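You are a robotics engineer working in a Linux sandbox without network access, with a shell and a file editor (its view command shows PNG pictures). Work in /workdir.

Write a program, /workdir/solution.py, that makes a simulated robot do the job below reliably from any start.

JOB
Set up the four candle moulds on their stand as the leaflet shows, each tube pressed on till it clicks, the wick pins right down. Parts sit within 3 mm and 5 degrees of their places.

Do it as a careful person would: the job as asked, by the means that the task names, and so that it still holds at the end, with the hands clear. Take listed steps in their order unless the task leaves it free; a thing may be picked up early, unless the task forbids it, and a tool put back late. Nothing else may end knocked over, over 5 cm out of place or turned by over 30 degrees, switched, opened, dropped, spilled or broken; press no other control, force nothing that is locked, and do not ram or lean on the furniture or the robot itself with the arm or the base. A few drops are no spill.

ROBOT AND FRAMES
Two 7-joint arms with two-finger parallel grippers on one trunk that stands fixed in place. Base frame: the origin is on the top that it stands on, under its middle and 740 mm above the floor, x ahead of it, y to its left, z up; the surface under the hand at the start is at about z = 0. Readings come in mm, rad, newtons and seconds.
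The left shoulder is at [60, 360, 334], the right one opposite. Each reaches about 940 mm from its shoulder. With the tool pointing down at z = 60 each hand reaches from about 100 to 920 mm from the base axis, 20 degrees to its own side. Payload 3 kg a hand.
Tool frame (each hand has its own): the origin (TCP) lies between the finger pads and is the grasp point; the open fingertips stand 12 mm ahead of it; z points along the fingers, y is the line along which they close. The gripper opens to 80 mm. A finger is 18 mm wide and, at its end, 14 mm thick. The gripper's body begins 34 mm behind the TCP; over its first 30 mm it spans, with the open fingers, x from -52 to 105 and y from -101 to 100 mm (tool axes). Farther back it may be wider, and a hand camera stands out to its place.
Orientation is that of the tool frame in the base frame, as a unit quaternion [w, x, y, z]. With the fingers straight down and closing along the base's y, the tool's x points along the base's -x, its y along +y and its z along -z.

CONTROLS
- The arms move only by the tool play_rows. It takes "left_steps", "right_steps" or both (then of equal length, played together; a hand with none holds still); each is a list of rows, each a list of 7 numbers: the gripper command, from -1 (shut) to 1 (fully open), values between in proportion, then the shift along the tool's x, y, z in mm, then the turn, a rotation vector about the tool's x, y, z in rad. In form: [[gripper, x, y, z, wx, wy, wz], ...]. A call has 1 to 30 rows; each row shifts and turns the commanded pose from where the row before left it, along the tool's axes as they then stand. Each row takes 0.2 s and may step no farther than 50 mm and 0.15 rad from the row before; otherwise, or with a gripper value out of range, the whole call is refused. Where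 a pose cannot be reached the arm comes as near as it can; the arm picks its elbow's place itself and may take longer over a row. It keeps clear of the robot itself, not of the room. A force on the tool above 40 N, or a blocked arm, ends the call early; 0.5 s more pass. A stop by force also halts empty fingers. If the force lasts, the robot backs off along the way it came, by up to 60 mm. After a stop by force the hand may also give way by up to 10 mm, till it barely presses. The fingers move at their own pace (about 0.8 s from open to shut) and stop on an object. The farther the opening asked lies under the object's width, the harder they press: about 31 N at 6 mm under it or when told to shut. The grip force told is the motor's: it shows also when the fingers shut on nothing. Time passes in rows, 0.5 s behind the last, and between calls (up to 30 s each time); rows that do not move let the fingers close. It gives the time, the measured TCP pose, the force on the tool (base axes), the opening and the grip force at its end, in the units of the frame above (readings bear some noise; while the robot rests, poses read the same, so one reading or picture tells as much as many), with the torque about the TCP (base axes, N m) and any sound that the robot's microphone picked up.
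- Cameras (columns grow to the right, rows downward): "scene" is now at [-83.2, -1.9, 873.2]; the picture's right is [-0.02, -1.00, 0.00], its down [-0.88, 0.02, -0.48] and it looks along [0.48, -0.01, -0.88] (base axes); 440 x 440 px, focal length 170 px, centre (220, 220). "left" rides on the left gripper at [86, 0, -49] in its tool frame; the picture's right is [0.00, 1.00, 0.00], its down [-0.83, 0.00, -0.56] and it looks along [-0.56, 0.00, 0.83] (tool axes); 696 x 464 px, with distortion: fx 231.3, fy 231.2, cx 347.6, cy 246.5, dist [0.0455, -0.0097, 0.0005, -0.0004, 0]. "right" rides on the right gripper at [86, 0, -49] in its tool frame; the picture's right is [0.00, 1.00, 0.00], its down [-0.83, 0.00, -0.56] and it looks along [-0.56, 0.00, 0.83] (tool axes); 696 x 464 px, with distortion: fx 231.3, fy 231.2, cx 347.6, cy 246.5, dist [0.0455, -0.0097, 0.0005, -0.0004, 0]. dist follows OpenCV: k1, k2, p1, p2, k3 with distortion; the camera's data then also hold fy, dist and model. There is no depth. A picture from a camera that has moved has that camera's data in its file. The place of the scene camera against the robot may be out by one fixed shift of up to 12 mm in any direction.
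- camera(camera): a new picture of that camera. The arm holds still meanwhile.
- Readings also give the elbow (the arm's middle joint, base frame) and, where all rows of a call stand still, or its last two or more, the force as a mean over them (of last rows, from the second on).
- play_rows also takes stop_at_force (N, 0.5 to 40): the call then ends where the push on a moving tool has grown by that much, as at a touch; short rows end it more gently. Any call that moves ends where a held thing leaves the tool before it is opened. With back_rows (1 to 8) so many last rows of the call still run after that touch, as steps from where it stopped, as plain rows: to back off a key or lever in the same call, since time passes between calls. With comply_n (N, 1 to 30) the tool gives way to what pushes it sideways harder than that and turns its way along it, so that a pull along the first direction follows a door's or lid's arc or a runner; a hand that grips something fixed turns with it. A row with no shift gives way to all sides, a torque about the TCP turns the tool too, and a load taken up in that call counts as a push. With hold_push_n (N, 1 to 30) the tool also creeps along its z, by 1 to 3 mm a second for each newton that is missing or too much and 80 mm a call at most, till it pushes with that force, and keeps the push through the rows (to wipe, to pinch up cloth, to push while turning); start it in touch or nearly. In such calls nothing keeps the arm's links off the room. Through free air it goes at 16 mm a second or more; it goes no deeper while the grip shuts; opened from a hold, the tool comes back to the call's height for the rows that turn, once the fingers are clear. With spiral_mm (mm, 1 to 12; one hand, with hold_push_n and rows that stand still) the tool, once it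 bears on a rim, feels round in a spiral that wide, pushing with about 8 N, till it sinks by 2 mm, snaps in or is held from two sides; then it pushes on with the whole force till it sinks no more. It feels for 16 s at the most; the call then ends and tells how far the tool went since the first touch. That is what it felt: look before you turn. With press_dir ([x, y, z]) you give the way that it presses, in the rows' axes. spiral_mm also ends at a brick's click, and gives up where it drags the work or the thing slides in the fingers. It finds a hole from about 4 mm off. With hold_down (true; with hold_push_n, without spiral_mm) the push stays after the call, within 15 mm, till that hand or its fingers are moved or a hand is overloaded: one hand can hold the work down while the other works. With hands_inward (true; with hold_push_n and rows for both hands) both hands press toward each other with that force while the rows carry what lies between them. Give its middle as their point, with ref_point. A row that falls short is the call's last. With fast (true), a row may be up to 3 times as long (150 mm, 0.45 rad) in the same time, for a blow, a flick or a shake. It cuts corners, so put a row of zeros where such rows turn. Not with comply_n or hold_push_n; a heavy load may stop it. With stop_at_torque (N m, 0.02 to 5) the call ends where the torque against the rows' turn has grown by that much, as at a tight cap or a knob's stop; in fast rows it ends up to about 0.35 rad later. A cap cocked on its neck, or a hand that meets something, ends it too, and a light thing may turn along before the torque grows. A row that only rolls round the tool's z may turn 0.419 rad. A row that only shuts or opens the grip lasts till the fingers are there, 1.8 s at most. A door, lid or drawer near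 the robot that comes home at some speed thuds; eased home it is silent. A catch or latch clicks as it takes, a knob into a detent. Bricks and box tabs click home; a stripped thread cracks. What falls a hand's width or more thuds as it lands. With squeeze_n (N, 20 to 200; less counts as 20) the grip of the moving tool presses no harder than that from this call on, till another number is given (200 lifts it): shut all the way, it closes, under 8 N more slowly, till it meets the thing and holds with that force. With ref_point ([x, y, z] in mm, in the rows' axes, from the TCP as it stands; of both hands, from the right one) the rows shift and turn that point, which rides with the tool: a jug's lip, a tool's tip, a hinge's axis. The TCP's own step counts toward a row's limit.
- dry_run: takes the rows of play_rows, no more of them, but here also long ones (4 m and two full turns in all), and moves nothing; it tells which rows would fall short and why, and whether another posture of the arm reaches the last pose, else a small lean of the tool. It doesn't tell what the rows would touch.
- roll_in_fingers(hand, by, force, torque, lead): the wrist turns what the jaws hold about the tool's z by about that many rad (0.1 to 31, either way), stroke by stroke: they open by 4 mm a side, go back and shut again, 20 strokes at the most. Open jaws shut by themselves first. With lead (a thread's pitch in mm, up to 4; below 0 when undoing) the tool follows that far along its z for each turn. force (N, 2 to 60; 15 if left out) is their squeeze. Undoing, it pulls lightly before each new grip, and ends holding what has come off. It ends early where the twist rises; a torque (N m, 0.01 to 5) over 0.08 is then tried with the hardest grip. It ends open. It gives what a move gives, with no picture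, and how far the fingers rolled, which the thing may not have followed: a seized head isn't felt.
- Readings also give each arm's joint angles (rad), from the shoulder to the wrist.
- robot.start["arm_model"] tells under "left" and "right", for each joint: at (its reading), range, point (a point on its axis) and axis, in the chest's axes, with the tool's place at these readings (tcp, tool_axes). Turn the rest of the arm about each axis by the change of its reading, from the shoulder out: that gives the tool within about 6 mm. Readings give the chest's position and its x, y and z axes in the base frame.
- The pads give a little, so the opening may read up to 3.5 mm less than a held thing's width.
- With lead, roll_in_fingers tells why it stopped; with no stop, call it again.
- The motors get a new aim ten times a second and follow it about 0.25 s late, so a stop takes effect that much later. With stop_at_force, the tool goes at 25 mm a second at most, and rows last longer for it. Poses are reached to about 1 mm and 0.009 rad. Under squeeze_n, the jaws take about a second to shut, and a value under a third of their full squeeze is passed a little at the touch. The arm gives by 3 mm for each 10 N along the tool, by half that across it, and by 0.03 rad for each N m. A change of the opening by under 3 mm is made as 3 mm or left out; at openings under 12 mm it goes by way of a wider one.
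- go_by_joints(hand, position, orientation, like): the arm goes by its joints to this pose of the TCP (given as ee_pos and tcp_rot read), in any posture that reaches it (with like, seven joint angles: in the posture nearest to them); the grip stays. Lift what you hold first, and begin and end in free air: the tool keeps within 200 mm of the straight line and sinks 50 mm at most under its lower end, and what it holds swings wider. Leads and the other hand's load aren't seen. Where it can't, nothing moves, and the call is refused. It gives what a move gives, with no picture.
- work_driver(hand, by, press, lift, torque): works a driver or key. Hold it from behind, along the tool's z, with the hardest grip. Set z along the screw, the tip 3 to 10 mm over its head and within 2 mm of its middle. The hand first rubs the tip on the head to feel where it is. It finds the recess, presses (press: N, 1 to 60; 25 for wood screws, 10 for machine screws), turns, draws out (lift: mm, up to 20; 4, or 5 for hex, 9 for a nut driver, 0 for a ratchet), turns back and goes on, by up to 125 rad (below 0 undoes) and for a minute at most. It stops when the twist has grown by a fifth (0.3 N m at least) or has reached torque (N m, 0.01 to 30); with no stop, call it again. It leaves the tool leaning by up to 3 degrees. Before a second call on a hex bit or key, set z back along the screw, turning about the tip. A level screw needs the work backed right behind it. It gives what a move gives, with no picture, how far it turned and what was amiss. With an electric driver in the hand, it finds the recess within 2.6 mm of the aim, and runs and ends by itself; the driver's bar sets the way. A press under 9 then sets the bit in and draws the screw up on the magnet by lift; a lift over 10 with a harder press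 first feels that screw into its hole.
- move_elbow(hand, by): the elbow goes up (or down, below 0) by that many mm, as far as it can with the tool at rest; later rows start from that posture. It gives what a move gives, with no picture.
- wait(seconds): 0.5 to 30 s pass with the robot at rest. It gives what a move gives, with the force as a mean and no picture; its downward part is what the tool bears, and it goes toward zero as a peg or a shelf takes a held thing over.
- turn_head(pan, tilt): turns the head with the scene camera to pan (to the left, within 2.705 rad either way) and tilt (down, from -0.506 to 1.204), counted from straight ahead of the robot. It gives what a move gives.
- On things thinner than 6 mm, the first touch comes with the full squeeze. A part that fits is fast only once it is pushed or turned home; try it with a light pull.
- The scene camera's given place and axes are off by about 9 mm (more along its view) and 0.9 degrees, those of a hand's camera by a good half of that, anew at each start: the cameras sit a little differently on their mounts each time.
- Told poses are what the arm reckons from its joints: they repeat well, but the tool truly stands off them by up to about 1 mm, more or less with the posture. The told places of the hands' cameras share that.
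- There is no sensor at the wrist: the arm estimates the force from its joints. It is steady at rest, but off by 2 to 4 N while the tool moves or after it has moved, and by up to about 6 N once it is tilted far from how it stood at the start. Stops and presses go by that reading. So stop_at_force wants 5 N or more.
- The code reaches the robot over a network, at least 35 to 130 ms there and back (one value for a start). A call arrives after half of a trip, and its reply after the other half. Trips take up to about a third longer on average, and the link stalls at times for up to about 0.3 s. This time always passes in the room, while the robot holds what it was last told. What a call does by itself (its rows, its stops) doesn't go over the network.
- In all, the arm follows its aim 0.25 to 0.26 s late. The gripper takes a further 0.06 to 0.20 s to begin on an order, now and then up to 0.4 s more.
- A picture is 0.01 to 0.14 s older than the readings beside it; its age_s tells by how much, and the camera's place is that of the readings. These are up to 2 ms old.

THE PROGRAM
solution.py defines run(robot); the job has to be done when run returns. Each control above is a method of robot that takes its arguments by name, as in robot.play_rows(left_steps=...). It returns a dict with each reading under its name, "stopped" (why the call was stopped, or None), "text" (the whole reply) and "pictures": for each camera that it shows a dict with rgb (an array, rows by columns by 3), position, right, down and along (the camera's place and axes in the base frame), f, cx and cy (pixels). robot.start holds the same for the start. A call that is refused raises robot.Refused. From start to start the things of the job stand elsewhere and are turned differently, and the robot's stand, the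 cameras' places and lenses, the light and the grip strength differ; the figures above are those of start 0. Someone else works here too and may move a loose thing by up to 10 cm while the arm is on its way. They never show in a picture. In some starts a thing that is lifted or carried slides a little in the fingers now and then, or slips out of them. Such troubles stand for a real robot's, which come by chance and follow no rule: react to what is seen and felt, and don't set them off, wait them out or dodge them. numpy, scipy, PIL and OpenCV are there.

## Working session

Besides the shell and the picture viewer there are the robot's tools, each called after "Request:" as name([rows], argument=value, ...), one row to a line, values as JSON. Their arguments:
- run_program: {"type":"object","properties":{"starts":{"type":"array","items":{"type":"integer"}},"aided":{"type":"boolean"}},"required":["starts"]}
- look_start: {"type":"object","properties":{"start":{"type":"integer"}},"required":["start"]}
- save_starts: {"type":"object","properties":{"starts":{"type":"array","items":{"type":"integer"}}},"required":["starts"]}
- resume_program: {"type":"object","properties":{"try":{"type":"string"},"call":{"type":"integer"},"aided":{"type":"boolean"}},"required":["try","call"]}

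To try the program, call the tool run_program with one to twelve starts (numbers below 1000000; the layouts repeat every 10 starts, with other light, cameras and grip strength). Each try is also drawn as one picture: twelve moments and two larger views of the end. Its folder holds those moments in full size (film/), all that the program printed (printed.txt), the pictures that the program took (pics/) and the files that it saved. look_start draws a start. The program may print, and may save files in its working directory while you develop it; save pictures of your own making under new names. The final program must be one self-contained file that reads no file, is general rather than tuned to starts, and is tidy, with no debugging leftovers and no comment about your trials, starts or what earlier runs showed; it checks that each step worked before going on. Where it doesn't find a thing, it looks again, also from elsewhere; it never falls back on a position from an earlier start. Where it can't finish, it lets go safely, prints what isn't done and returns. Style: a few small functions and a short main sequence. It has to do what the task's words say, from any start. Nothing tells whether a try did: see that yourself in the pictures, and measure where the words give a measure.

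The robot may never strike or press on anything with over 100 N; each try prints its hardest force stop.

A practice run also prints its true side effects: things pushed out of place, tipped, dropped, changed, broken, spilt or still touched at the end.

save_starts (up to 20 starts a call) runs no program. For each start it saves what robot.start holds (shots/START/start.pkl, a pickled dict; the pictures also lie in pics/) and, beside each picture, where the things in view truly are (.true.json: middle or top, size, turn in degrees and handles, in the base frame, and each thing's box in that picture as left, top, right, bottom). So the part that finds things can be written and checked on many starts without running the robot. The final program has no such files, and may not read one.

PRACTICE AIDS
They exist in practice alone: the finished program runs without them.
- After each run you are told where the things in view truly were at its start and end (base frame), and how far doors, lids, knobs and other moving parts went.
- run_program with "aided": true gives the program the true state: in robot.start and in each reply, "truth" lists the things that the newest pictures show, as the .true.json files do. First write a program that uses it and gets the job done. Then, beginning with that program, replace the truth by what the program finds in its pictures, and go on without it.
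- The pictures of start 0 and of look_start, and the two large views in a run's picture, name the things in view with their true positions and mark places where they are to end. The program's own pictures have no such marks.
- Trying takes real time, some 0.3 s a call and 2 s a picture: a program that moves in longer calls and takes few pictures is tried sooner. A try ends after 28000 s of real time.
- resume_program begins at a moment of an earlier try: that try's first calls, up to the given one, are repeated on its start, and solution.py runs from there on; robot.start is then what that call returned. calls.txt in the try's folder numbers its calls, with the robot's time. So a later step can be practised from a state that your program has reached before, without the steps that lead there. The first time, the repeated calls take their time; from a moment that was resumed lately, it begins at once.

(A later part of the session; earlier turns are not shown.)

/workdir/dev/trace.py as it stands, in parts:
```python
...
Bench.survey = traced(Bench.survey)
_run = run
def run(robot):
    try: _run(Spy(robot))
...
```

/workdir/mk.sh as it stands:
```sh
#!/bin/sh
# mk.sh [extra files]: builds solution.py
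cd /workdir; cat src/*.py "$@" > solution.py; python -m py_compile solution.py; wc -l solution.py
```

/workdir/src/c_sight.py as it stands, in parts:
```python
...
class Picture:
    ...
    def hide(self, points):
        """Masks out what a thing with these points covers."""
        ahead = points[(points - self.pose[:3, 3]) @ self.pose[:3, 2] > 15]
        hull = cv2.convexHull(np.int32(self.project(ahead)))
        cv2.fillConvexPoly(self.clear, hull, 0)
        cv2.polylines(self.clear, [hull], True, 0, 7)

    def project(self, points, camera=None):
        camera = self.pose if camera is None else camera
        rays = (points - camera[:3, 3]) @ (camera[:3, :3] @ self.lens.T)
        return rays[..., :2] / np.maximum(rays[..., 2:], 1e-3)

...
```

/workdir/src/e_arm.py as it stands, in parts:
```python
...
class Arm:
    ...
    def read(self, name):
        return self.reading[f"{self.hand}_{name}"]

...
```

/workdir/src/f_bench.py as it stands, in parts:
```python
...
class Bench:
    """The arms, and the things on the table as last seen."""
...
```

```bash
cd /workdir; python - <<'E'
p='/workdir/src/c_sight.py'; s=open(p).read()
s=s.replace('''        hull = cv2.convexHull(np.int32(self.project(ahead)))
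        cv2.fillConvexPoly(self.clear, hull, 0)
        cv2.polylines(self.clear, [hull], True, 0, 7)
''','''        if len(ahead):
            hull = cv2.convexHull(np.int32(self.project(ahead)))
            cv2.fillConvexPoly(self.clear, hull, 0)
            cv2.polylines(self.clear, [hull], True, 0, 7)
''')
open(p,'w').write(s)
p='/workdir/dev/trace.py'; s=open(p).read()
s=s.replace('''_run = run
''','''_carry = carry_out
def carry_out(bench, way):
    st = dict(things={t.name: (None if t.place is None else t.place.tolist(), getattr(t.carrier, 'name', None)) for t in bench.things}, arms=[(a.mount.tolist(), a.opening) for a in bench.arms], calls=T['calls'])
    open(f"state_{T['calls']}.py", 'w').write('STATE = ' + repr(st) + '\\n')
    return _carry(bench, way)
_survey = Bench.survey
def survey(self):
    st = globals().pop('STATE', None)
    if st is None: return _survey(self)
    by = {t.name: t for t in self.things}; T['calls'] = st['calls']
    for k, (place, c) in st['things'].items(): by[k].place, by[k].carrier = None if place is None else np.array(place), by.get(c)
    for a, (m, o) in zip(self.arms, st['arms']): a.mount, a.opening = np.array(m), o
Bench.survey = survey
_run = run
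''')
open(p,'w').write(s)
E
cut -c1-220 runs/013_start4/log.txt | grep -vE 'grip|take =>|seated =>' | head -64; ./mk.sh dev/trace.py
```

```text
   0.0 #0    survey 
  62.1 #43   carry_out  <round foot right cost 26 lean -10 shift 0 askew -0 [376.3 286.1  20.4]@-143.9 -> [293.9 156.4  31.4]@-136.6>
  82.9 #47     fit10 locate round foot [-0.5  0.3  0.   0.   0.   0. ] agree 0.59 [376.  285.5   0. ]@96.2 ([376.0, 285.0, 13.0], -74.0, 0, 0.0)
  85.8 #49     fit11 locate round foot [-0.7  1.5  0.   0.   0.  -0.1] agree 0.85 [374.6 284.7   0. ]@96.1 ([376.0, 285.0, 13.0], -74.0, 0, 0.0)
  94.8 #56    fit12 weigh_up round foot [ 0.2 -0.6 -1.5 -0.2  0.  -0.2] agree 0.91 [294.4 156.7 154. ]@-136.9 ([296.0, 158.0, 168.0], -66.0, 1, 155.0)
  94.8 #56    fit12 locate_stand stand [-0.4  0.2 -0.1 -0.   0.   0.1] agree 0.93 [291.1  48.8  -0.1]@-91.5 ([292.0, 49.0, 70.0], -92.0, 0, 0.0)
  96.3 #58    fit13 weigh_up round foot [-0.3  0.6  0.6  0.7  0.7 -0. ] agree 0.84 [294.1 157.   28.6]@-136.5 ([295.0, 158.0, 42.0], -66.0, 0, 29.0)
  96.3 #58    fit13 locate_stand stand [ 0.9 -0.4 -0.5 -0.  -0.2 -0.1] agree 0.77 [290.7  47.9  -0.5]@-91.6 ([292.0, 49.0, 70.0], -92.0, 0, 0.0)
  99.6 #61     ~ [294.0, 156.4, 31.8] [-0.2, 0.2, 0.4] 49.2 stopped in row 3 (right hand): touch
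  99.6 #61    lower => 0.43
 101.6 #64    fit14 locate_stand stand [-0.2  0.2 -0.1 -0.  -0.   0. ] agree 0.87 [290.9  48.1  -0.1]@-91.6 ([292.0, 49.0, 70.0], -92.0, 0, 0.0)
 101.6 #64     fit14 seated round foot [-0.5 -0.1 -0.4 -0.1  0.1 -0. ] agree 0.91 [293.8 156.6  10.5]@-91.6 ([295.0, 158.0, 24.0], -66.0, 0, 11.0)
 101.6 #65   carry_out  <square foot right cost 26 lean 20 shift 0 askew -0 [151.2 247.6  21.4]@145.9 -> [291.9  84.1  32.3]@88.4>
 107.8 #69     fit15 locate square foot [-0.1  1.   0.   0.   0.   0.1] agree 0.95 [150.7 246.7   0. ]@146.0 ([152.0, 247.0, 13.0], -124.0, 0, 0.0)
 109.5 #71     fit16 locate square foot [ 0.6 -0.1  0.   0.   0.  -0.1] agree 0.82 [150.3 247.1   0. ]@145.9 ([152.0, 247.0, 13.0], -124.0, 0, 0.0)
 119.3 #78    fit17 weigh_up square foot [-1.5  0.3  0.5  0.1  1.1 -0.1] agree 0.88 [292.3  83.5 124.5]@88.5 ([293.0, 84.0, 137.0], 179.0, 0, 124.0)
 119.3 #78    fit17 locate_stand stand [-0.3  0.2 -0.2 -0.   0.  -0. ] agree 0.98 [291.1  48.4  -0.2]@-91.6 ([292.0, 49.0, 70.0], -92.0, 0, 0.0)
 120.7 #80    fit18 weigh_up square foot [ 0.3  0.4 -0.3  0.1 -0.3 -0. ] agree 0.83 [292.7  85.3  27.2]@88.4 ([294.0, 85.0, 40.0], 178.0, 2, 26.0)
 120.7 #80    fit18 locate_stand stand [-0.2 -0.1 -0.2 -0.3 -0.  -0. ] agree 0.88 [291.   48.6  -0.2]@-91.6 ([292.0, 49.0, 70.0], -92.0, 0, 0.0)
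 124.2 #83     ~ [292.7, 85.7, 32.4] [-1.7, 0.8, -0.1] 43.6 stopped in row 3 (right hand): touch
 124.2 #83    lower => 0.40
 126.3 #86    fit19 locate_stand stand [-0.5  0.1 -0.3 -0.3  0.   0. ] agree 0.91 [291.1  49.1  -0.3]@-91.6 ([292.0, 49.0, 70.0], -92.0, 0, 0.0)
 126.3 #86     fit19 seated square foot [0.7 0.1 0.8 0.4 0.  0.2] agree 0.90 [292.3  84.4  11.6]@-91.5 ([293.0, 84.0, 24.0], 178.0, 0, 11.0)
 133.8 #90   carry_out  <hexagonal foot left cost 30 lean 10 shift 0 askew -0 [422.8 364.6  20.4]@-40.9 -> [290.2  13.1  31.1]@-91.6>
 138.7 #94     fit20 locate hexagonal foot [-0.9 -2.   0.   0.   0.   0.8] agree 0.96 [424.8 365.5   0. ]@139.9 ([423.0, 365.0, 13.0], -100.0, 0, 0.0)
 140.9 #96     fit21 locate hexagonal foot [-2.3 -0.5  0.   0.   0.  -0.2] agree 0.80 [426.9 364.3   0. ]@139.7 ([423.0, 365.0, 13.0], -100.0, 0, 0.0)
 151.6 #103   fit22 weigh_up hexagonal foot [ 0.1  2.2  0.6 -0.7  0.6  0.3] agree 0.81 [293.4  12.2 112.7]@-91.1 ([292.0, 15.0, 125.0], -151.0, 1, 112.0)
 151.6 #103   fit22 locate_stand stand [ 1.   1.9  0.5 -0.8  0.3 -0.2] agree 0.91 [293.   48.1   0.5]@-91.8 ([292.0, 49.0, 70.0], -92.0, 0, 0.0)
 152.8 #105   fit23 weigh_up hexagonal foot [ 0.2  0.3 -0.  -0.1  0.8  0. ] agree 0.77 [291.7  12.8  27.3]@-91.8 ([289.0, 16.0, 40.0], -152.0, 0, 27.0)
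 152.8 #105   fit23 locate_stand stand [ 1.1  0.8  0.5 -0.4  0.  -0.2] agree 0.51 [293.7  46.9   0.5]@-92.0 ([292.0, 49.0, 70.0], -92.0, 0, 0.0)
 156.3 #108    ~ [290.5, 10.7, 31.3] [-2.6, 0.0, 1.4] 45.6 stopped in row 3 (left hand): touch
 156.3 #108   lower => 0.09
 159.3 #111   fit24 locate_stand stand [-0.6 -0.6  0.2 -0.4  0.   0.1] agree 0.88 [293.2  47.5   0.2]@-91.9 ([292.0, 49.0, 70.0], -92.0, 0, 0.0)
 159.3 #111    fit24 seated hexagonal foot [-0.1  0.1  0.3  0.1  0.6  0.1] agree 0.87 [292.2  11.6  11.5]@-91.8 ([291.0, 14.0, 24.0], -152.0, 0, 11.0)
 166.4 #115  DRY right hand would fall short: row 11, 12, 13, 14, 15, 16, 17, 18, 19 (row 11: the arm would meet the robot's body; short by 8.0 mm and 0.0 rad; another posture of the arm reaches the last pose)
 166.4 #116  DRY right hand would fall short: row 11, 12, 13, 14 (row 11: the arm would meet the robot's body; short by 8.0 mm and 0.0 rad; another posture of the arm reaches the last pose)
 166.4 #117  DRY right hand would fall short: row 11, 12, 13, 14, 15, 16, 17 (row 11: the arm would meet the robot's body; short by 8.0 mm and 0.0 rad; another posture of the arm reaches the last pose)
 166.4 #118  DRY right hand would fall short: row 11, 12, 13, 14, 15, 16, 17, 18, 19 (row 11: the arm would meet the robot's body; short by 8.0 mm and 0.0 rad; another posture of the arm reaches the last pose)
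 166.4 #119  DRY right hand would fall short: row 11, 12, 13, 14, 15, 16, 17 (row 11: the arm would meet the robot's body; short by 8.0 mm and 0.0 rad; another posture of the arm reaches the last pose)
 166.4 #120  DRY right hand would fall short: row 11, 12, 13, 14 (row 11: the arm would meet the robot's body; short by 8.0 mm and 0.0 rad; another posture of the arm reaches the last pose)
 166.4 #121  DRY right hand would fall short: row 11, 12, 13, 14, 15, 16, 17, 18 (row 11: the arm would meet the robot's body; short by 8.0 mm and 0.0 rad; another posture of the arm reaches the last pose)
 166.4 #122  DRY right hand would fall short: row 11, 12, 13 (row 11: the arm would meet the robot's body; short by 8.0 mm and 0.0 rad; another posture of the arm reaches the last pose)
 166.4 #123  DRY right hand would fall short: row 11, 12, 13, 14, 15, 16, 17, 18, 19, 24 (row 11: the arm would meet the robot's body; short by 8.0 mm and 0.0 rad; another posture of the arm reaches the last pose)
 166.4 #124  carry_out  <oval foot right cost 114 lean 30 shift 0 askew 90 [189.5 341.6  21.9]@-175.2 -> [360.  320.   21.9]@135.0 ASIDE>
 176.9 #128    fit25 locate oval foot [-0.9  0.4  0.   0.   0.   2.8] agree 0.92 [189.2 340.7   0. ]@97.6 ([190.0, 341.0, 13.0], -83.0, 0, 0.0)
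 178.8 #130    fit26 locate oval foot [0.2 0.7 0.  0.  0.  1.1] agree 0.67 [188.4 340.7   0. ]@98.7 ([190.0, 341.0, 13.0], -83.0, 0, 0.0)
 188.3 #137   fit27 weigh_up oval foot [-0.4  0.1  2.5  4.4  0.   0. ] agree 0.67 [359.3 319.2 115.3]@45.0 ([362.0, 318.0, 127.0], -137.0, 0, 114.0)
 191.6 #139    ~ [359.5, 322.3, 20.5] [-1.6, 0.8, 2.0] 55.2 stopped in row 4 (right hand): touch
 191.6 #139   lower => 1.15
 202.4 #145  carry_out  <oval foot left cost 48 lean 20 shift 0 askew -0 [360.3 321.   21.4]@-135.1 -> [289.8 -60.5  32.5]@-91.9>
 210.0 #149    fit28 locate oval foot [ 0.5 -2.4  0.   0.   0.  -1.8] agree 1.00 [362.3 319.7   0. ]@43.2 ([362.0, 320.0, 13.0], -137.0, 0, 0.0)
 212.3 #151    fit29 locate oval foot [-3.  -2.   0.   0.   0.  -0.3] agree 0.76 [361.5 316.2   0. ]@42.9 ([362.0, 320.0, 13.0], -137.0, 0, 0.0)
 223.7 #158   fit30 weigh_up oval foot [ 1.7  2.3  0.2  0.7 -0.4 -0. ] agree 0.70 [291.3 -62.3 108.6]@-92.0 ([290.0, -59.0, 121.0], -92.0, 1, 108.0)
 223.7 #158  RAISED in carry_out error("OpenCV(4.12.0) /io/opencv/modules/imgproc/src/drawing.cpp:2404: error: (-215:Assertion failed) points.checkVector(2, CV_32S) >= 0 in function 'fillConvexPoly'\n")
 223.7 #158  Traceback (most recent call last):
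  File "solution.py", line 994, in run
    try: _run(Spy(robot))
         ~~~~^^^^^^^^^^^^
  File "solution.py", line 898, in run
    work(bench, bench.feet, done)
    ~~~~^^^^^^^^^^^^^^^^^^^^^^^^^
  File "solution.py", line 886, in work
    carry_out(bench, way)
    ~~~~~~~~~^^^^^^^^^^^^
1010 solution.py
```

Request:
run_program(starts=[1,2,4], aided=true)

```text
start 1: the program ran to its end; ended at 364 s after 334 calls; force stops 0; side effects: cm tube3 is still touched; picture: runs/014_start1/film.png
truly, at the start (base frame, mm): candle mould stand middle [301.0, 39.0, 70.0], turned -98.0 degrees; round foot middle [363.0, 272.0, 13.0], turned -105.0 degrees; hexagonal foot middle [352.0, 385.0, 13.0], turned -109.0 degrees; wick pin middle [471.0, 410.0, 77.0], turned -87.0 degrees; wick pin middle [473.0, 370.0, 77.0], turned -88.0 degrees; wick pin middle [475.0, 330.0, 77.0], turned -87.0 degrees; wick pin middle [477.0, 290.0, 77.0], turned -87.0 degrees; round tube middle [146.0, -242.0, 40.0], turned -71.0 degrees; square tube middle [452.0, -275.0, 40.0], turned -98.0 degrees; hexagonal tube middle [276.0, -227.0, 40.0], turned -103.0 degrees; oval tube middle [365.0, -220.0, 40.0], turned -113.0 degrees; leaflet middle [588.0, 21.0, 133.0], turned -76.0 degrees; pin block middle [473.0, 349.0, 25.0], turned -87.0 degrees
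truly, at the end (base frame, mm): candle mould stand middle [301.0, 39.0, 70.0], turned -98.0 degrees; round foot middle [315.0, 147.0, 24.0], turned -179.0 degrees; square foot middle [306.0, 75.0, 24.0], turned -98.0 degrees; hexagonal foot middle [296.0, 4.0, 24.0], turned 143.0 degrees; oval foot middle [288.0, -67.0, 24.0], turned -96.0 degrees; wick bar middle [179.0, 91.0, 7.0], turned -86.0 degrees; wick pin middle [475.0, 330.0, 77.0], turned -87.0 degrees; wick pin middle [477.0, 290.0, 77.0], turned -87.0 degrees; round tube middle [146.0, -242.0, 40.0], turned -71.0 degrees; square tube middle [306.0, 75.0, 67.0], turned -8.0 degrees; hexagonal tube middle [296.0, 4.0, 67.0], turned -157.0 degrees; oval tube middle [287.0, -66.0, 195.0], turned -97.0 degrees; leaflet middle [588.0, 21.0, 133.0], turned -76.0 degrees; pin block middle [473.0, 349.0, 25.0], turned -87.0 degrees
Looking again: the stand was not seen.
Not done: the oval tube is in hand.

start 2: the program ran to its end; ended at 326 s after 294 calls; force stops 0; side effects: none; picture: runs/014_start2/film.png
truly, at the start (base frame, mm): candle mould stand middle [307.0, 25.0, 70.0], turned -87.0 degrees; round foot middle [351.0, 264.0, 13.0], turned -104.0 degrees; hexagonal foot middle [347.0, 364.0, 13.0], turned -76.0 degrees; wick pin middle [477.0, 359.0, 77.0], turned -103.0 degrees; wick pin middle [468.0, 320.0, 77.0], turned -103.0 degrees; wick pin middle [459.0, 281.0, 77.0], turned -103.0 degrees; wick pin middle [450.0, 242.0, 77.0], turned -103.0 degrees; round tube middle [207.0, -250.0, 40.0], turned -121.0 degrees; square tube middle [368.0, -354.0, 40.0], turned -84.0 degrees; hexagonal tube middle [296.0, -221.0, 40.0], turned -96.0 degrees; oval tube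 middle [372.0, -269.0, 40.0], turned -61.0 degrees; leaflet middle [584.0, -72.0, 133.0], turned -76.0 degrees; pin block middle [463.0, 300.0, 25.0], turned -103.0 degrees
truly, at the end (base frame, mm): candle mould stand middle [307.0, 25.0, 70.0], turned -87.0 degrees; round foot middle [302.0, 133.0, 24.0], turned -91.0 degrees; square foot middle [305.0, 61.0, 24.0], turned -87.0 degrees; hexagonal foot middle [310.0, -11.0, 24.0], turned -147.0 degrees; oval foot middle [314.0, -82.0, 24.0], turned 94.0 degrees; wick bar middle [154.0, 40.0, 7.0], turned -94.0 degrees; round tube middle [207.0, -250.0, 40.0], turned -121.0 degrees; square tube middle [305.0, 61.0, 67.0], turned 3.0 degrees; hexagonal tube middle [310.0, -11.0, 67.0], turned -27.0 degrees; oval tube middle [372.0, -269.0, 40.0], turned -61.0 degrees; leaflet middle [584.0, -72.0, 133.0], turned -76.0 degrees; square candle middle [660.0, -510.0, 41.0], turned -70.0 degrees; hexagonal candle middle [660.0, -430.0, 41.0], turned -90.0 degrees
Looking again: the left hand did not get where it should.
Not done: the left hand did not get where it should.

start 4: the program ran to its end; ended at 1435 s after 927 calls; force stops 0; side effects: none; picture: runs/014_start4/film.png
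truly, at the start (base frame, mm): candle mould stand middle [292.0, 49.0, 70.0], turned -92.0 degrees; round foot middle [376.0, 285.0, 13.0], turned -74.0 degrees; square foot middle [152.0, 247.0, 13.0], turned -124.0 degrees; hexagonal foot middle [423.0, 365.0, 13.0], turned -100.0 degrees; oval foot middle [190.0, 341.0, 13.0], turned -83.0 degrees; wick bar middle [186.0, 11.0, 7.0], turned -86.0 degrees; wick pin middle [530.0, 406.0, 77.0], turned -100.0 degrees; wick pin middle [523.0, 367.0, 77.0], turned -100.0 degrees; wick pin middle [516.0, 327.0, 77.0], turned -100.0 degrees; wick pin middle [509.0, 288.0, 77.0], turned -100.0 degrees; round tube middle [170.0, -292.0, 40.0], turned -113.0 degrees; square tube middle [438.0, -239.0, 40.0], turned -126.0 degrees; hexagonal tube middle [259.0, -184.0, 40.0], turned -79.0 degrees; oval tube middle [443.0, -153.0, 40.0], turned -126.0 degrees; hexagonal candle middle [660.0, -380.0, 41.0], turned -90.0 degrees; square candle middle [660.0, -460.0, 41.0], turned -70.0 degrees
truly, at the end (base frame, mm): candle mould stand middle [292.0, 49.0, 70.0], turned -92.0 degrees; round foot middle [295.0, 157.0, 24.0], turned -80.0 degrees; square foot middle [292.0, 85.0, 24.0], turned 178.0 degrees; hexagonal foot middle [291.0, 13.0, 24.0], turned -152.0 degrees; oval foot middle [289.0, -59.0, 24.0], turned -91.0 degrees; wick bar middle [160.0, 77.0, 7.0], turned -90.0 degrees; wick pin middle [523.0, 367.0, 77.0], turned -100.0 degrees; wick pin middle [516.0, 327.0, 77.0], turned -100.0 degrees; wick pin middle [509.0, 288.0, 77.0], turned -100.0 degrees; round tube middle [170.0, -292.0, 40.0], turned -113.0 degrees; square tube middle [438.0, -239.0, 40.0], turned -126.0 degrees; hexagonal tube middle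 [259.0, -184.0, 40.0], turned -79.0 degrees; oval tube middle [443.0, -153.0, 40.0], turned -126.0 degrees; pin block middle [518.0, 346.0, 25.0], turned -100.0 degrees; square candle middle [660.0, -460.0, 41.0], turned -70.0 degrees
Looking again: the round tube was not seen.
Looking again: the round tube was not seen.
Looking again: the round tube was not seen.
Looking again: the round tube was not seen.
Looking again: the round tube was not seen.
Looking again: the round tube was not seen.
Looking again: the round tube was not seen.
Looking again: the round tube was not seen.
Looking again: the round tube was not seen.
Looking again: the round tube was not seen.
Looking again: the round tube was not seen.
Looking again: the round tube was not seen.
Looking again: the round tube was not seen.
Looking again: the round tube was not seen.
Looking again: the round tube was not seen.
Not done: too many tries.
```

```bash
cd /workdir; ls; ls runs; wc -l src/*.py; cat src/a_poses.py src/b_things.py src/c_sight.py
```

```text
__pycache__
dev
mk.sh
pics
runs
shots
solution.py
src
src_old0
start0
v
002_start1
003_start0
004_start0
005_start0
006_start0
007_start0
007_start1
007_start11
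007_start16
007_start2
007_start3
007_start4
007_start5
007_start6
007_start7
007_start8
007_start9
008_start0
009_start1
009_start9
010_start1
011_start1
011_start2
011_start9
012_start9
013_start1
013_start2
013_start4
014_start1
014_start2
014_start4
   63 src/a_poses.py
  129 src/b_things.py
  161 src/c_sight.py
   53 src/d_room.py
   88 src/e_arm.py
  124 src/f_bench.py
   91 src/g_plan.py
  149 src/h_moves.py
   46 src/z_main.py
  904 total
"""Sets up the four candle moulds on their stand: feet, tubes, wick bar, wick pins.

Lengths are in mm and angles in degrees. A pose is a 4 x 4 matrix in the base frame.
"""
import copy
import itertools
from collections import namedtuple

import cv2
import numpy as np
from numpy.linalg import inv
from scipy.optimize import least_squares
from scipy.spatial.transform import Rotation


class NotDone(Exception):
    """A step that did not work."""


# ---------------------------------------------------------------- poses

def frame(position=(0, 0, 0), turn=(0, 0, 0)):
    pose = np.eye(4)
    pose[:3, :3] = cv2.Rodrigues(np.radians(np.asarray(turn, float)))[0]
    pose[:3, 3] = position
    return pose


def level(x=0, y=0, z=0, yaw=0):
    return frame((x, y, z), (0, 0, yaw))


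def downward(lean=0):
    """Fingers down, the hand leaning toward its camera's side by that angle."""
    return frame(turn=(0, 180 - lean, 0))


def raised(pose, by):
    return level(z=by) @ pose


def at_height(pose, z):
    return raised(pose, z - pose[2, 3])


def moved(pose, points):
    return points @ pose[:3, :3].T + pose[:3, 3]


def yaw_of(pose):
    return np.degrees(np.arctan2(-pose[0, 1], pose[1, 1]))


def between(start, end):
    """Shift and turn that lead from one pose to another, in the axes of the first."""
    step = inv(start) @ end
    return np.r_[step[:3, 3], Rotation.from_matrix(step[:3, :3]).as_rotvec(degrees=True)]


def length(vectors):
    return np.linalg.norm(vectors, axis=-1)


# ---------------------------------------------------------------- the parts of the set

# Per mould: colour, place along the stand, and the turn after which it looks the same.
MOULDS = {"round": ("red", -108, 15), "square": ("yellow", -36, 90),
          "hexagonal": ("green", 36, 60), "oval": ("purple", 108, 180)}
FOOTPRINTS = {"round": (0, 0, 25), "square": (22, 22, 0), "hexagonal": (3.5, 0, 23), "oval": (8, 0, 20)}
POSTS, BLOCK_HOLES = (-162, 162), (-60, -20, 20, 60)
# Per kind of part: the fingertips' height on it, its seat's height, and how deep it goes into its guide.
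TIPS = {"foot": 7, "tube": 59, "bar": 3, "pin": 126}
SEATS = {"foot": 11, "tube": 26.3, "bar": 122, "pin": 13}
DEPTHS = {"foot": 4.6, "tube": 10.7, "bar": 18, "pin": 123}
# An edge shows while the cosine between its outward normal and the way to the camera is in such a range.
NEAR, FAR, ALL = (0.12, 1), (-1, 0.05), (-1, 1)


def ellipse(a, b, count=36):
    """A contour: rows of a point and its outward normal."""
    t = (np.arange(count) + 0.5) * 2 * np.pi / count
    normals = np.c_[b * np.cos(t), a * np.sin(t)]
    return np.c_[a * np.cos(t), b * np.sin(t), normals / length(normals)[:, None]]


def polygon(corners, spacing):
    rows = []
    for a, b in zip(corners, np.roll(corners, -1, axis=0)):
        count = max(5, int(length(b - a) / spacing))
        normal = np.array([b[1] - a[1], a[0] - b[0]]) / length(b - a)
        rows += [[*(a + (b - a) * (k + 1) / (count + 1)), *normal] for k in range(count)]
    return np.array(rows)


def rectangle(a, b, spacing=8):
    return polygon(np.array([[a, -b], [a, b], [-a, b], [-a, -b]], float), spacing)


def mould(shape, grow=0):
    """The contour of a mould's foot, grown all round."""
    if shape == "square":
        return rectangle(22 + grow, 22 + grow, 4)
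    if shape == "hexagonal":
        t = np.radians(np.arange(0, 360, 60))
        return polygon((23 + grow) / np.cos(np.pi / 6) * np.c_[np.cos(t), np.sin(t)], 4)
    a, b = (25, 25) if shape == "round" else (28, 20)
    return ellipse(a + grow, b + grow)


def edge(contour, z, side=ALL, bright=0, x=0):
    """Rows of point, normal, side that shows, and whether the inside (1) or outside (-1) is brighter."""
    points = np.insert(contour[:, :2] + (x, 0), 2, z, axis=1)
    return np.c_[points, np.insert(contour[:, 2:], 2, 0, axis=1), np.tile((*side, bright), (len(contour), 1))]


def slab(contour, bottom, top):
    """The outline of an upright prism."""
    return [edge(contour, bottom, NEAR), edge(contour, top, FAR)]


class Thing:
    """What a thing looks like and the room it takes, with its origin in the middle of its underside.

    Its colour ends at its outline; its edges are the outline and its other lines.
    Its solids are upright prisms with rounded corners: x, y, half length, half width, radius, top.
    It stands on the table or rides with a carrier: the stand, the pin block or an arm.
    """

    def __init__(self, name, colour, turn, outline, lines, solids, slot=0):
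        self.name, self.kind, self.colour, self.turn = name, name.split()[-1], colour, turn
        self.outline, self.edges = np.vstack(outline), np.vstack(outline + lines)
        self.outline[:, 8] = 1
        self.solids = np.array(solids, float)
        self.seat = level(slot, 0, SEATS.get(self.kind, 0))
        self.carrier = self.place = None

    @property
    def pose(self):
        if self.carrier is None:
            return self.place
        return None if self.carrier.pose is None else self.carrier.pose @ self.place

    def put(self, pose, carrier=None):
        self.carrier, self.place = carrier, inv(carrier.pose) @ pose if carrier else pose


def make_stand():
    rims = [edge(mould(shape, grow), z, ALL, bright, x) for shape, (_, x, _) in MOULDS.items()
            for grow, z, bright in ((4.6, 15.6, 1), (0.65, 14.5, -1))]
    posts = [(x, 0, 0, 0, radius, z) for x in POSTS for radius, z in ((7, 122), (4, 140))]
    return Thing("stand", "blue", 360, slab(rectangle(180, 48), 0, 10), rims, [(0, 0, 180, 48, 0, 10)] + posts)


def make_foot(shape):
    colour, slot, turn = MOULDS[shape]
    outline = [edge(mould(shape), 0, NEAR), edge(mould(shape), 15.3, (-0.3, 0.12)),
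               edge(mould(shape, -5.8), 26, (-1, -0.45))]
    lines = [edge(mould(shape), 15.3, NEAR), edge(mould(shape, -7.5), 26, (-0.3, 1))]
    return Thing(f"{shape} foot", colour, turn, outline, lines, [(0, 0, *FOOTPRINTS[shape], 26)], slot)


def make_tube(shape):
    colour, slot, turn = MOULDS[shape]
    outline = [edge(mould(shape, -0.8), 0, NEAR), edge(mould(shape, -0.8) * (1, 1, -1, -1), 12, (-1, -0.12))]
    lines = [edge(mould(shape, -1.1), 80, ALL, 1), edge(mould(shape, -4.1), 80, ALL, -1)]
    return Thing(f"{shape} tube", colour, turn, outline, lines, [(0, 0, *FOOTPRINTS[shape], 80)], slot)


def make_bar():
    holes = [edge(ellipse(4.5, 4.5, 12), 14, x=x) for _, x, _ in MOULDS.values()]
    holes += [edge(ellipse(6.7, 6.7, 12), 14, x=x) for x in POSTS]
    return Thing("wick bar", "wood", 180, slab(rectangle(176, 13), 0, 14), holes, [(0, 0, 176, 13, 0, 14)])


def make_pin(shape):
    shaft = [edge(np.array([[0, 2.5, 0, 1], [0, -2.5, 0, -1]]), z) for z in range(4, 100, 4)]
    return Thing(f"{shape} mould's pin", "black", 15, slab(ellipse(8, 8, 24), 123, 141),
                 [edge(ellipse(2.5, 2.5, 16), 0, NEAR)] + shaft, [(0, 0, 0, 0, 8, 141)], MOULDS[shape][1])


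def make_block():
    top = rectangle(80, 25)
    return Thing("pin block", "wood", 180, slab(top, 0, 50), [edge(top, 50, NEAR)], [(0, 0, 80, 25, 0, 50)])


def make_leaflet():
    board, slope = edge(rectangle(210, 149, 20), 0), frame((0, -22.5, 135.5), (60, 0, 0))
    board[:, :3], board[:, 3:6] = moved(slope, board[:, :3]), board[:, 3:6] @ slope[:3, :3].T
    steps = [(0, (y + 100) / 2, 212, (100 - y) / 2, 0, 200 + 1.74 * y) for y in range(-100, 50, 15)]
    return Thing("leaflet", "white", 360, [board], [], steps)


# ---------------------------------------------------------------- seeing

# Hue, its tolerance, and the saturations at which a colour begins to count and counts in full.
COLOURS = {"red": (37, 13, 0.10, 0.25), "yellow": (79, 9, 0.10, 0.28), "green": (148, 25, 0.06, 0.16),
           "blue": (242, 20, 0.05, 0.13), "purple": (312, 25, 0.05, 0.14), "wood": (72, 20, 0.18, 0.28)}
TABLE = np.mgrid[60:640:4, -520:560:4].transpose(1, 2, 0).astype(float)


class Picture:
    """A hand camera's picture, rid of distortion, with what the hand hides masked out."""

    def __init__(self, shot, mount):
        axes = np.array([shot["right"], shot["down"], shot["along"]]).T
        self.told = frame(shot["position"], Rotation.from_matrix(axes).as_rotvec(degrees=True))
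        self.pose = self.told @ mount
        self.lens = np.array([[shot["f"], 0, shot["cx"]], [0, shot.get("fy", shot["f"]), shot["cy"]], [0, 0, 1]])
        dist = np.array(shot.get("dist", [0] * 5), float)
        rgb = cv2.GaussianBlur(cv2.undistort(np.float32(shot["rgb"]), self.lens, dist), (0, 0), 0.55)
        self.lab = cv2.cvtColor(rgb / 255, cv2.COLOR_RGB2Lab)

        self.clear = np.uint8(cv2.undistort(np.ones(rgb.shape[:2]), self.lens, dist) > 0.99)
        self.clear[:5] = self.clear[-25:] = self.clear[:, :5] = self.clear[:, -5:] = 0

        red, green, blue = np.log(rgb + 10).transpose(2, 0, 1)
        chroma = (red - green) / np.sqrt(2) + 1j * (red + green - 2 * blue) / np.sqrt(6)
        grey = chroma[(abs(chroma) < 0.13) & (self.clear > 0)]
        chroma -= np.percentile(grey.real, 35) + 1j * np.percentile(grey.imag, 35)
        self.colours = {"white": 2.5 * green, "black": -2.5 * green}
        for name, (hue, tolerance, faint, full) in COLOURS.items():
            off = abs(np.angle(chroma * np.exp(-1j * np.radians(hue)), deg=True))
            share = np.clip(3 - 2.5 * off / tolerance, 0, 1) * np.clip((abs(chroma) - faint) / (full - faint), 0, 1)
            self.colours[name] = np.float32(share)

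    def hide(self, points):
        """Masks out what a thing with these points covers."""
        ahead = points[(points - self.pose[:3, 3]) @ self.pose[:3, 2] > 15]
        if len(ahead):
            hull = cv2.convexHull(np.int32(self.project(ahead)))
            cv2.fillConvexPoly(self.clear, hull, 0)
            cv2.polylines(self.clear, [hull], True, 0, 7)

    def project(self, points, camera=None):
        camera = self.pose if camera is None else camera
        rays = (points - camera[:3, 3]) @ (camera[:3, :3] @ self.lens.T)
        return rays[..., :2] / np.maximum(rays[..., 2:], 1e-3)

    def sample(self, image, points):
        """The image's values at these points, and whether the points are in view."""
        u, v = np.moveaxis(np.clip(self.project(points) + 0.5, 0, np.array(image.shape[::-1]) - 1).astype(int), -1, 0)
        return image[v, u], self.clear[v, u] > 0

    def facing(self, edges, pose):
        """Which of the edges lie on the side that shows."""
        sight = moved(inv(pose), self.pose[:3, 3]) - edges[:, :3]
        slant = np.sum(sight * edges[:, 3:6], axis=1) / length(sight)
        return (edges[:, 6] <= slant) & (slant <= edges[:, 7])

    def showing(self, edges, pose):
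        return edges[self.facing(edges, pose) & self.sample(self.clear, moved(pose, edges[:, :3]))[1]]

    def edges_near(self, edges, pose, reach, colour=None):
        """Model points, the edge (of one colour, or any) within reach of each in pixels, and the way across it."""
        edges = self.showing(edges, pose)
        if not len(edges):
            return np.zeros((0, 3)), np.zeros((0, 2)), np.zeros((0, 2))
        at = self.project(moved(pose, edges[:, :3]))
        along = self.project(moved(pose, edges[:, :3] + 0.1 * np.cross((0, 0, 1), edges[:, 3:6]))) - at
        along /= length(along)[:, None] + 1e-12
        across = along[:, ::-1] * (-1, 1)
        offsets = np.arange(-reach - 1, reach + 1.1, 0.5)
        lines = at[:, None] + offsets[:, None] * across[:, None]
        image = cv2.GaussianBlur(40 * self.colours[colour], (0, 0), 1.2) if colour else self.lab
        profile = sum(cv2.remap(image, np.float32(lines + k * along[:, None]), None, cv2.INTER_CUBIC)
                      for k in (-1, 0, 1)) / 3
        slope = np.atleast_3d(profile[:, 2:] - profile[:, :-2])
        strength = np.where(edges[:, 8:] != 0, -edges[:, 8:] * slope[..., 0], length(slope * (1, 1.5, 1.5)))
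        before, middle, after = strength[:, :-2], strength[:, 1:-1], strength[:, 2:]
        peaks = (middle >= before) & (middle > after) & (middle > (3 if colour else 1.2))
        best = np.argmax(peaks * middle * np.exp(-(offsets[2:-2] / reach) ** 2), axis=1)
        exact = offsets[2:-2] + 0.25 * (before - after) / np.minimum(before - 2 * middle + after, -1e-6)
        found = peaks.any(axis=1)
        offset = exact[np.arange(len(best)), best]
        return edges[found, :3], (at + offset[:, None] * across)[found], across[found]


def likeness(thing, pose, pictures, shifts=np.zeros((1, 3))):
    """From 0 to 1: how well the thing's colour ends where it would, at the pose plus each shift."""
    total, count = np.zeros((2, len(shifts)))
    for picture in pictures:
        outline = thing.outline[picture.facing(thing.outline, pose)]
        margin = outline[:, 3:6] * (8 if thing.kind == "leaflet" else 4)
        (inside, seen), (outside, seen_too) = (
            picture.sample(picture.colours[thing.colour], moved(pose, outline[:, :3] + out) + shifts[:, None])
            for out in (-margin, margin))
        total += np.sum(np.clip(inside - outside, 0, 1) * (seen & seen_too), axis=1)
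        count += np.sum(seen & seen_too, axis=1)
    return total / np.maximum(count, 0.15 * len(thing.outline))


def best_near(thing, pose, pictures, span, turns):
    """The likeliest pose on a grid of shifts (up to span) and turns about this one."""
    shifts = np.mgrid[-span:span:11j, -span:span:11j, 0:1].reshape(3, -1).T
    best = -1, pose
    for turn in turns:
        turned = pose @ level(yaw=turn)
        scores = likeness(thing, turned, pictures, shifts) - 1e-4 * length(shifts) - 1e-4 * abs(turn)
        if scores.max() > best[0]:
            best = scores.max(), level(*shifts[scores.argmax()]) @ turned
    return best


def patches(colour, pictures, z, least):
    """Level poses of the patches of a colour on the table, along their length, with their sizes."""
    points = np.insert(TABLE, 2, z, axis=2)
    values, seen = np.array([picture.sample(picture.colours[colour], points) for picture in pictures]).swapaxes(0, 1)
    share = cv2.GaussianBlur(np.sum(values * seen, axis=0) / np.maximum(seen.sum(axis=0), 1), (0, 0), 1.5)
    count, labels = cv2.connectedComponents(np.uint8(share > least))
    found = []
    for label in sorted(range(1, count), key=lambda k: -share[labels == k].sum()):
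        (x, y), (a, b), yaw = cv2.minAreaRect(np.float32(TABLE[labels == label]))
        found.append((level(x, y, 0, yaw + 90 * (b > a)), max(a, b), min(a, b)))
    return found


def fit(edges, pose, pictures, slack, reaches, colour=None, pivot=np.eye(4), mount_slack=(0,) * 6):
    """Lays the edges on those of the pictures, which may also correct the cameras' places.

    The slack tells how far each coordinate of the pivot, a frame on the thing, may be off.
    Gives the pose and the share of the edge points in view that agree with it.
    """
    slack = np.r_[slack, mount_slack]
    free = np.flatnonzero(slack)

    def unpack(values):
        change = np.zeros(12)
        change[free] = values * slack[free]
        return pose @ pivot @ frame(change[:3], change[3:6]) @ inv(pivot), frame(change[6:9], change[9:])

    def misses(values):
        place, mount = unpack(values)
        gaps = [np.sum((picture.project(moved(place, points), camera @ mount) - at) * across, axis=1)
                for picture, camera, (points, at, across) in zip(pictures, cameras, found)]
        return np.concatenate(gaps + [values])

    cameras, values = [picture.pose for picture in pictures], np.zeros(len(free))
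    for reach in reaches:
        found = [picture.edges_near(edges, unpack(values)[0], reach, colour) for picture in pictures]
        values = least_squares(misses, values, loss="cauchy", f_scale=max(0.4, reach / 5), max_nfev=15).x
        for picture, camera in zip(pictures, cameras):
            picture.pose = camera @ unpack(values)[1]
    place = unpack(values)[0]
    in_view = sum(len(picture.showing(edges, place)) for picture in pictures)
    return place, np.sum(abs(misses(values)[:-len(free)]) < 0.7) / max(in_view, 0.2 * len(edges))


def refine(thing, pose, pictures, slack, reach=6, **options):
    """Fits a thing roughly by its colour, then exactly by all its edges."""
    pose, _ = fit(thing.outline, pose, pictures, slack, (reach, reach / 2), thing.colour, **options)
    return fit(thing.edges, pose, pictures, slack, (3, 2, 2), **options)
```

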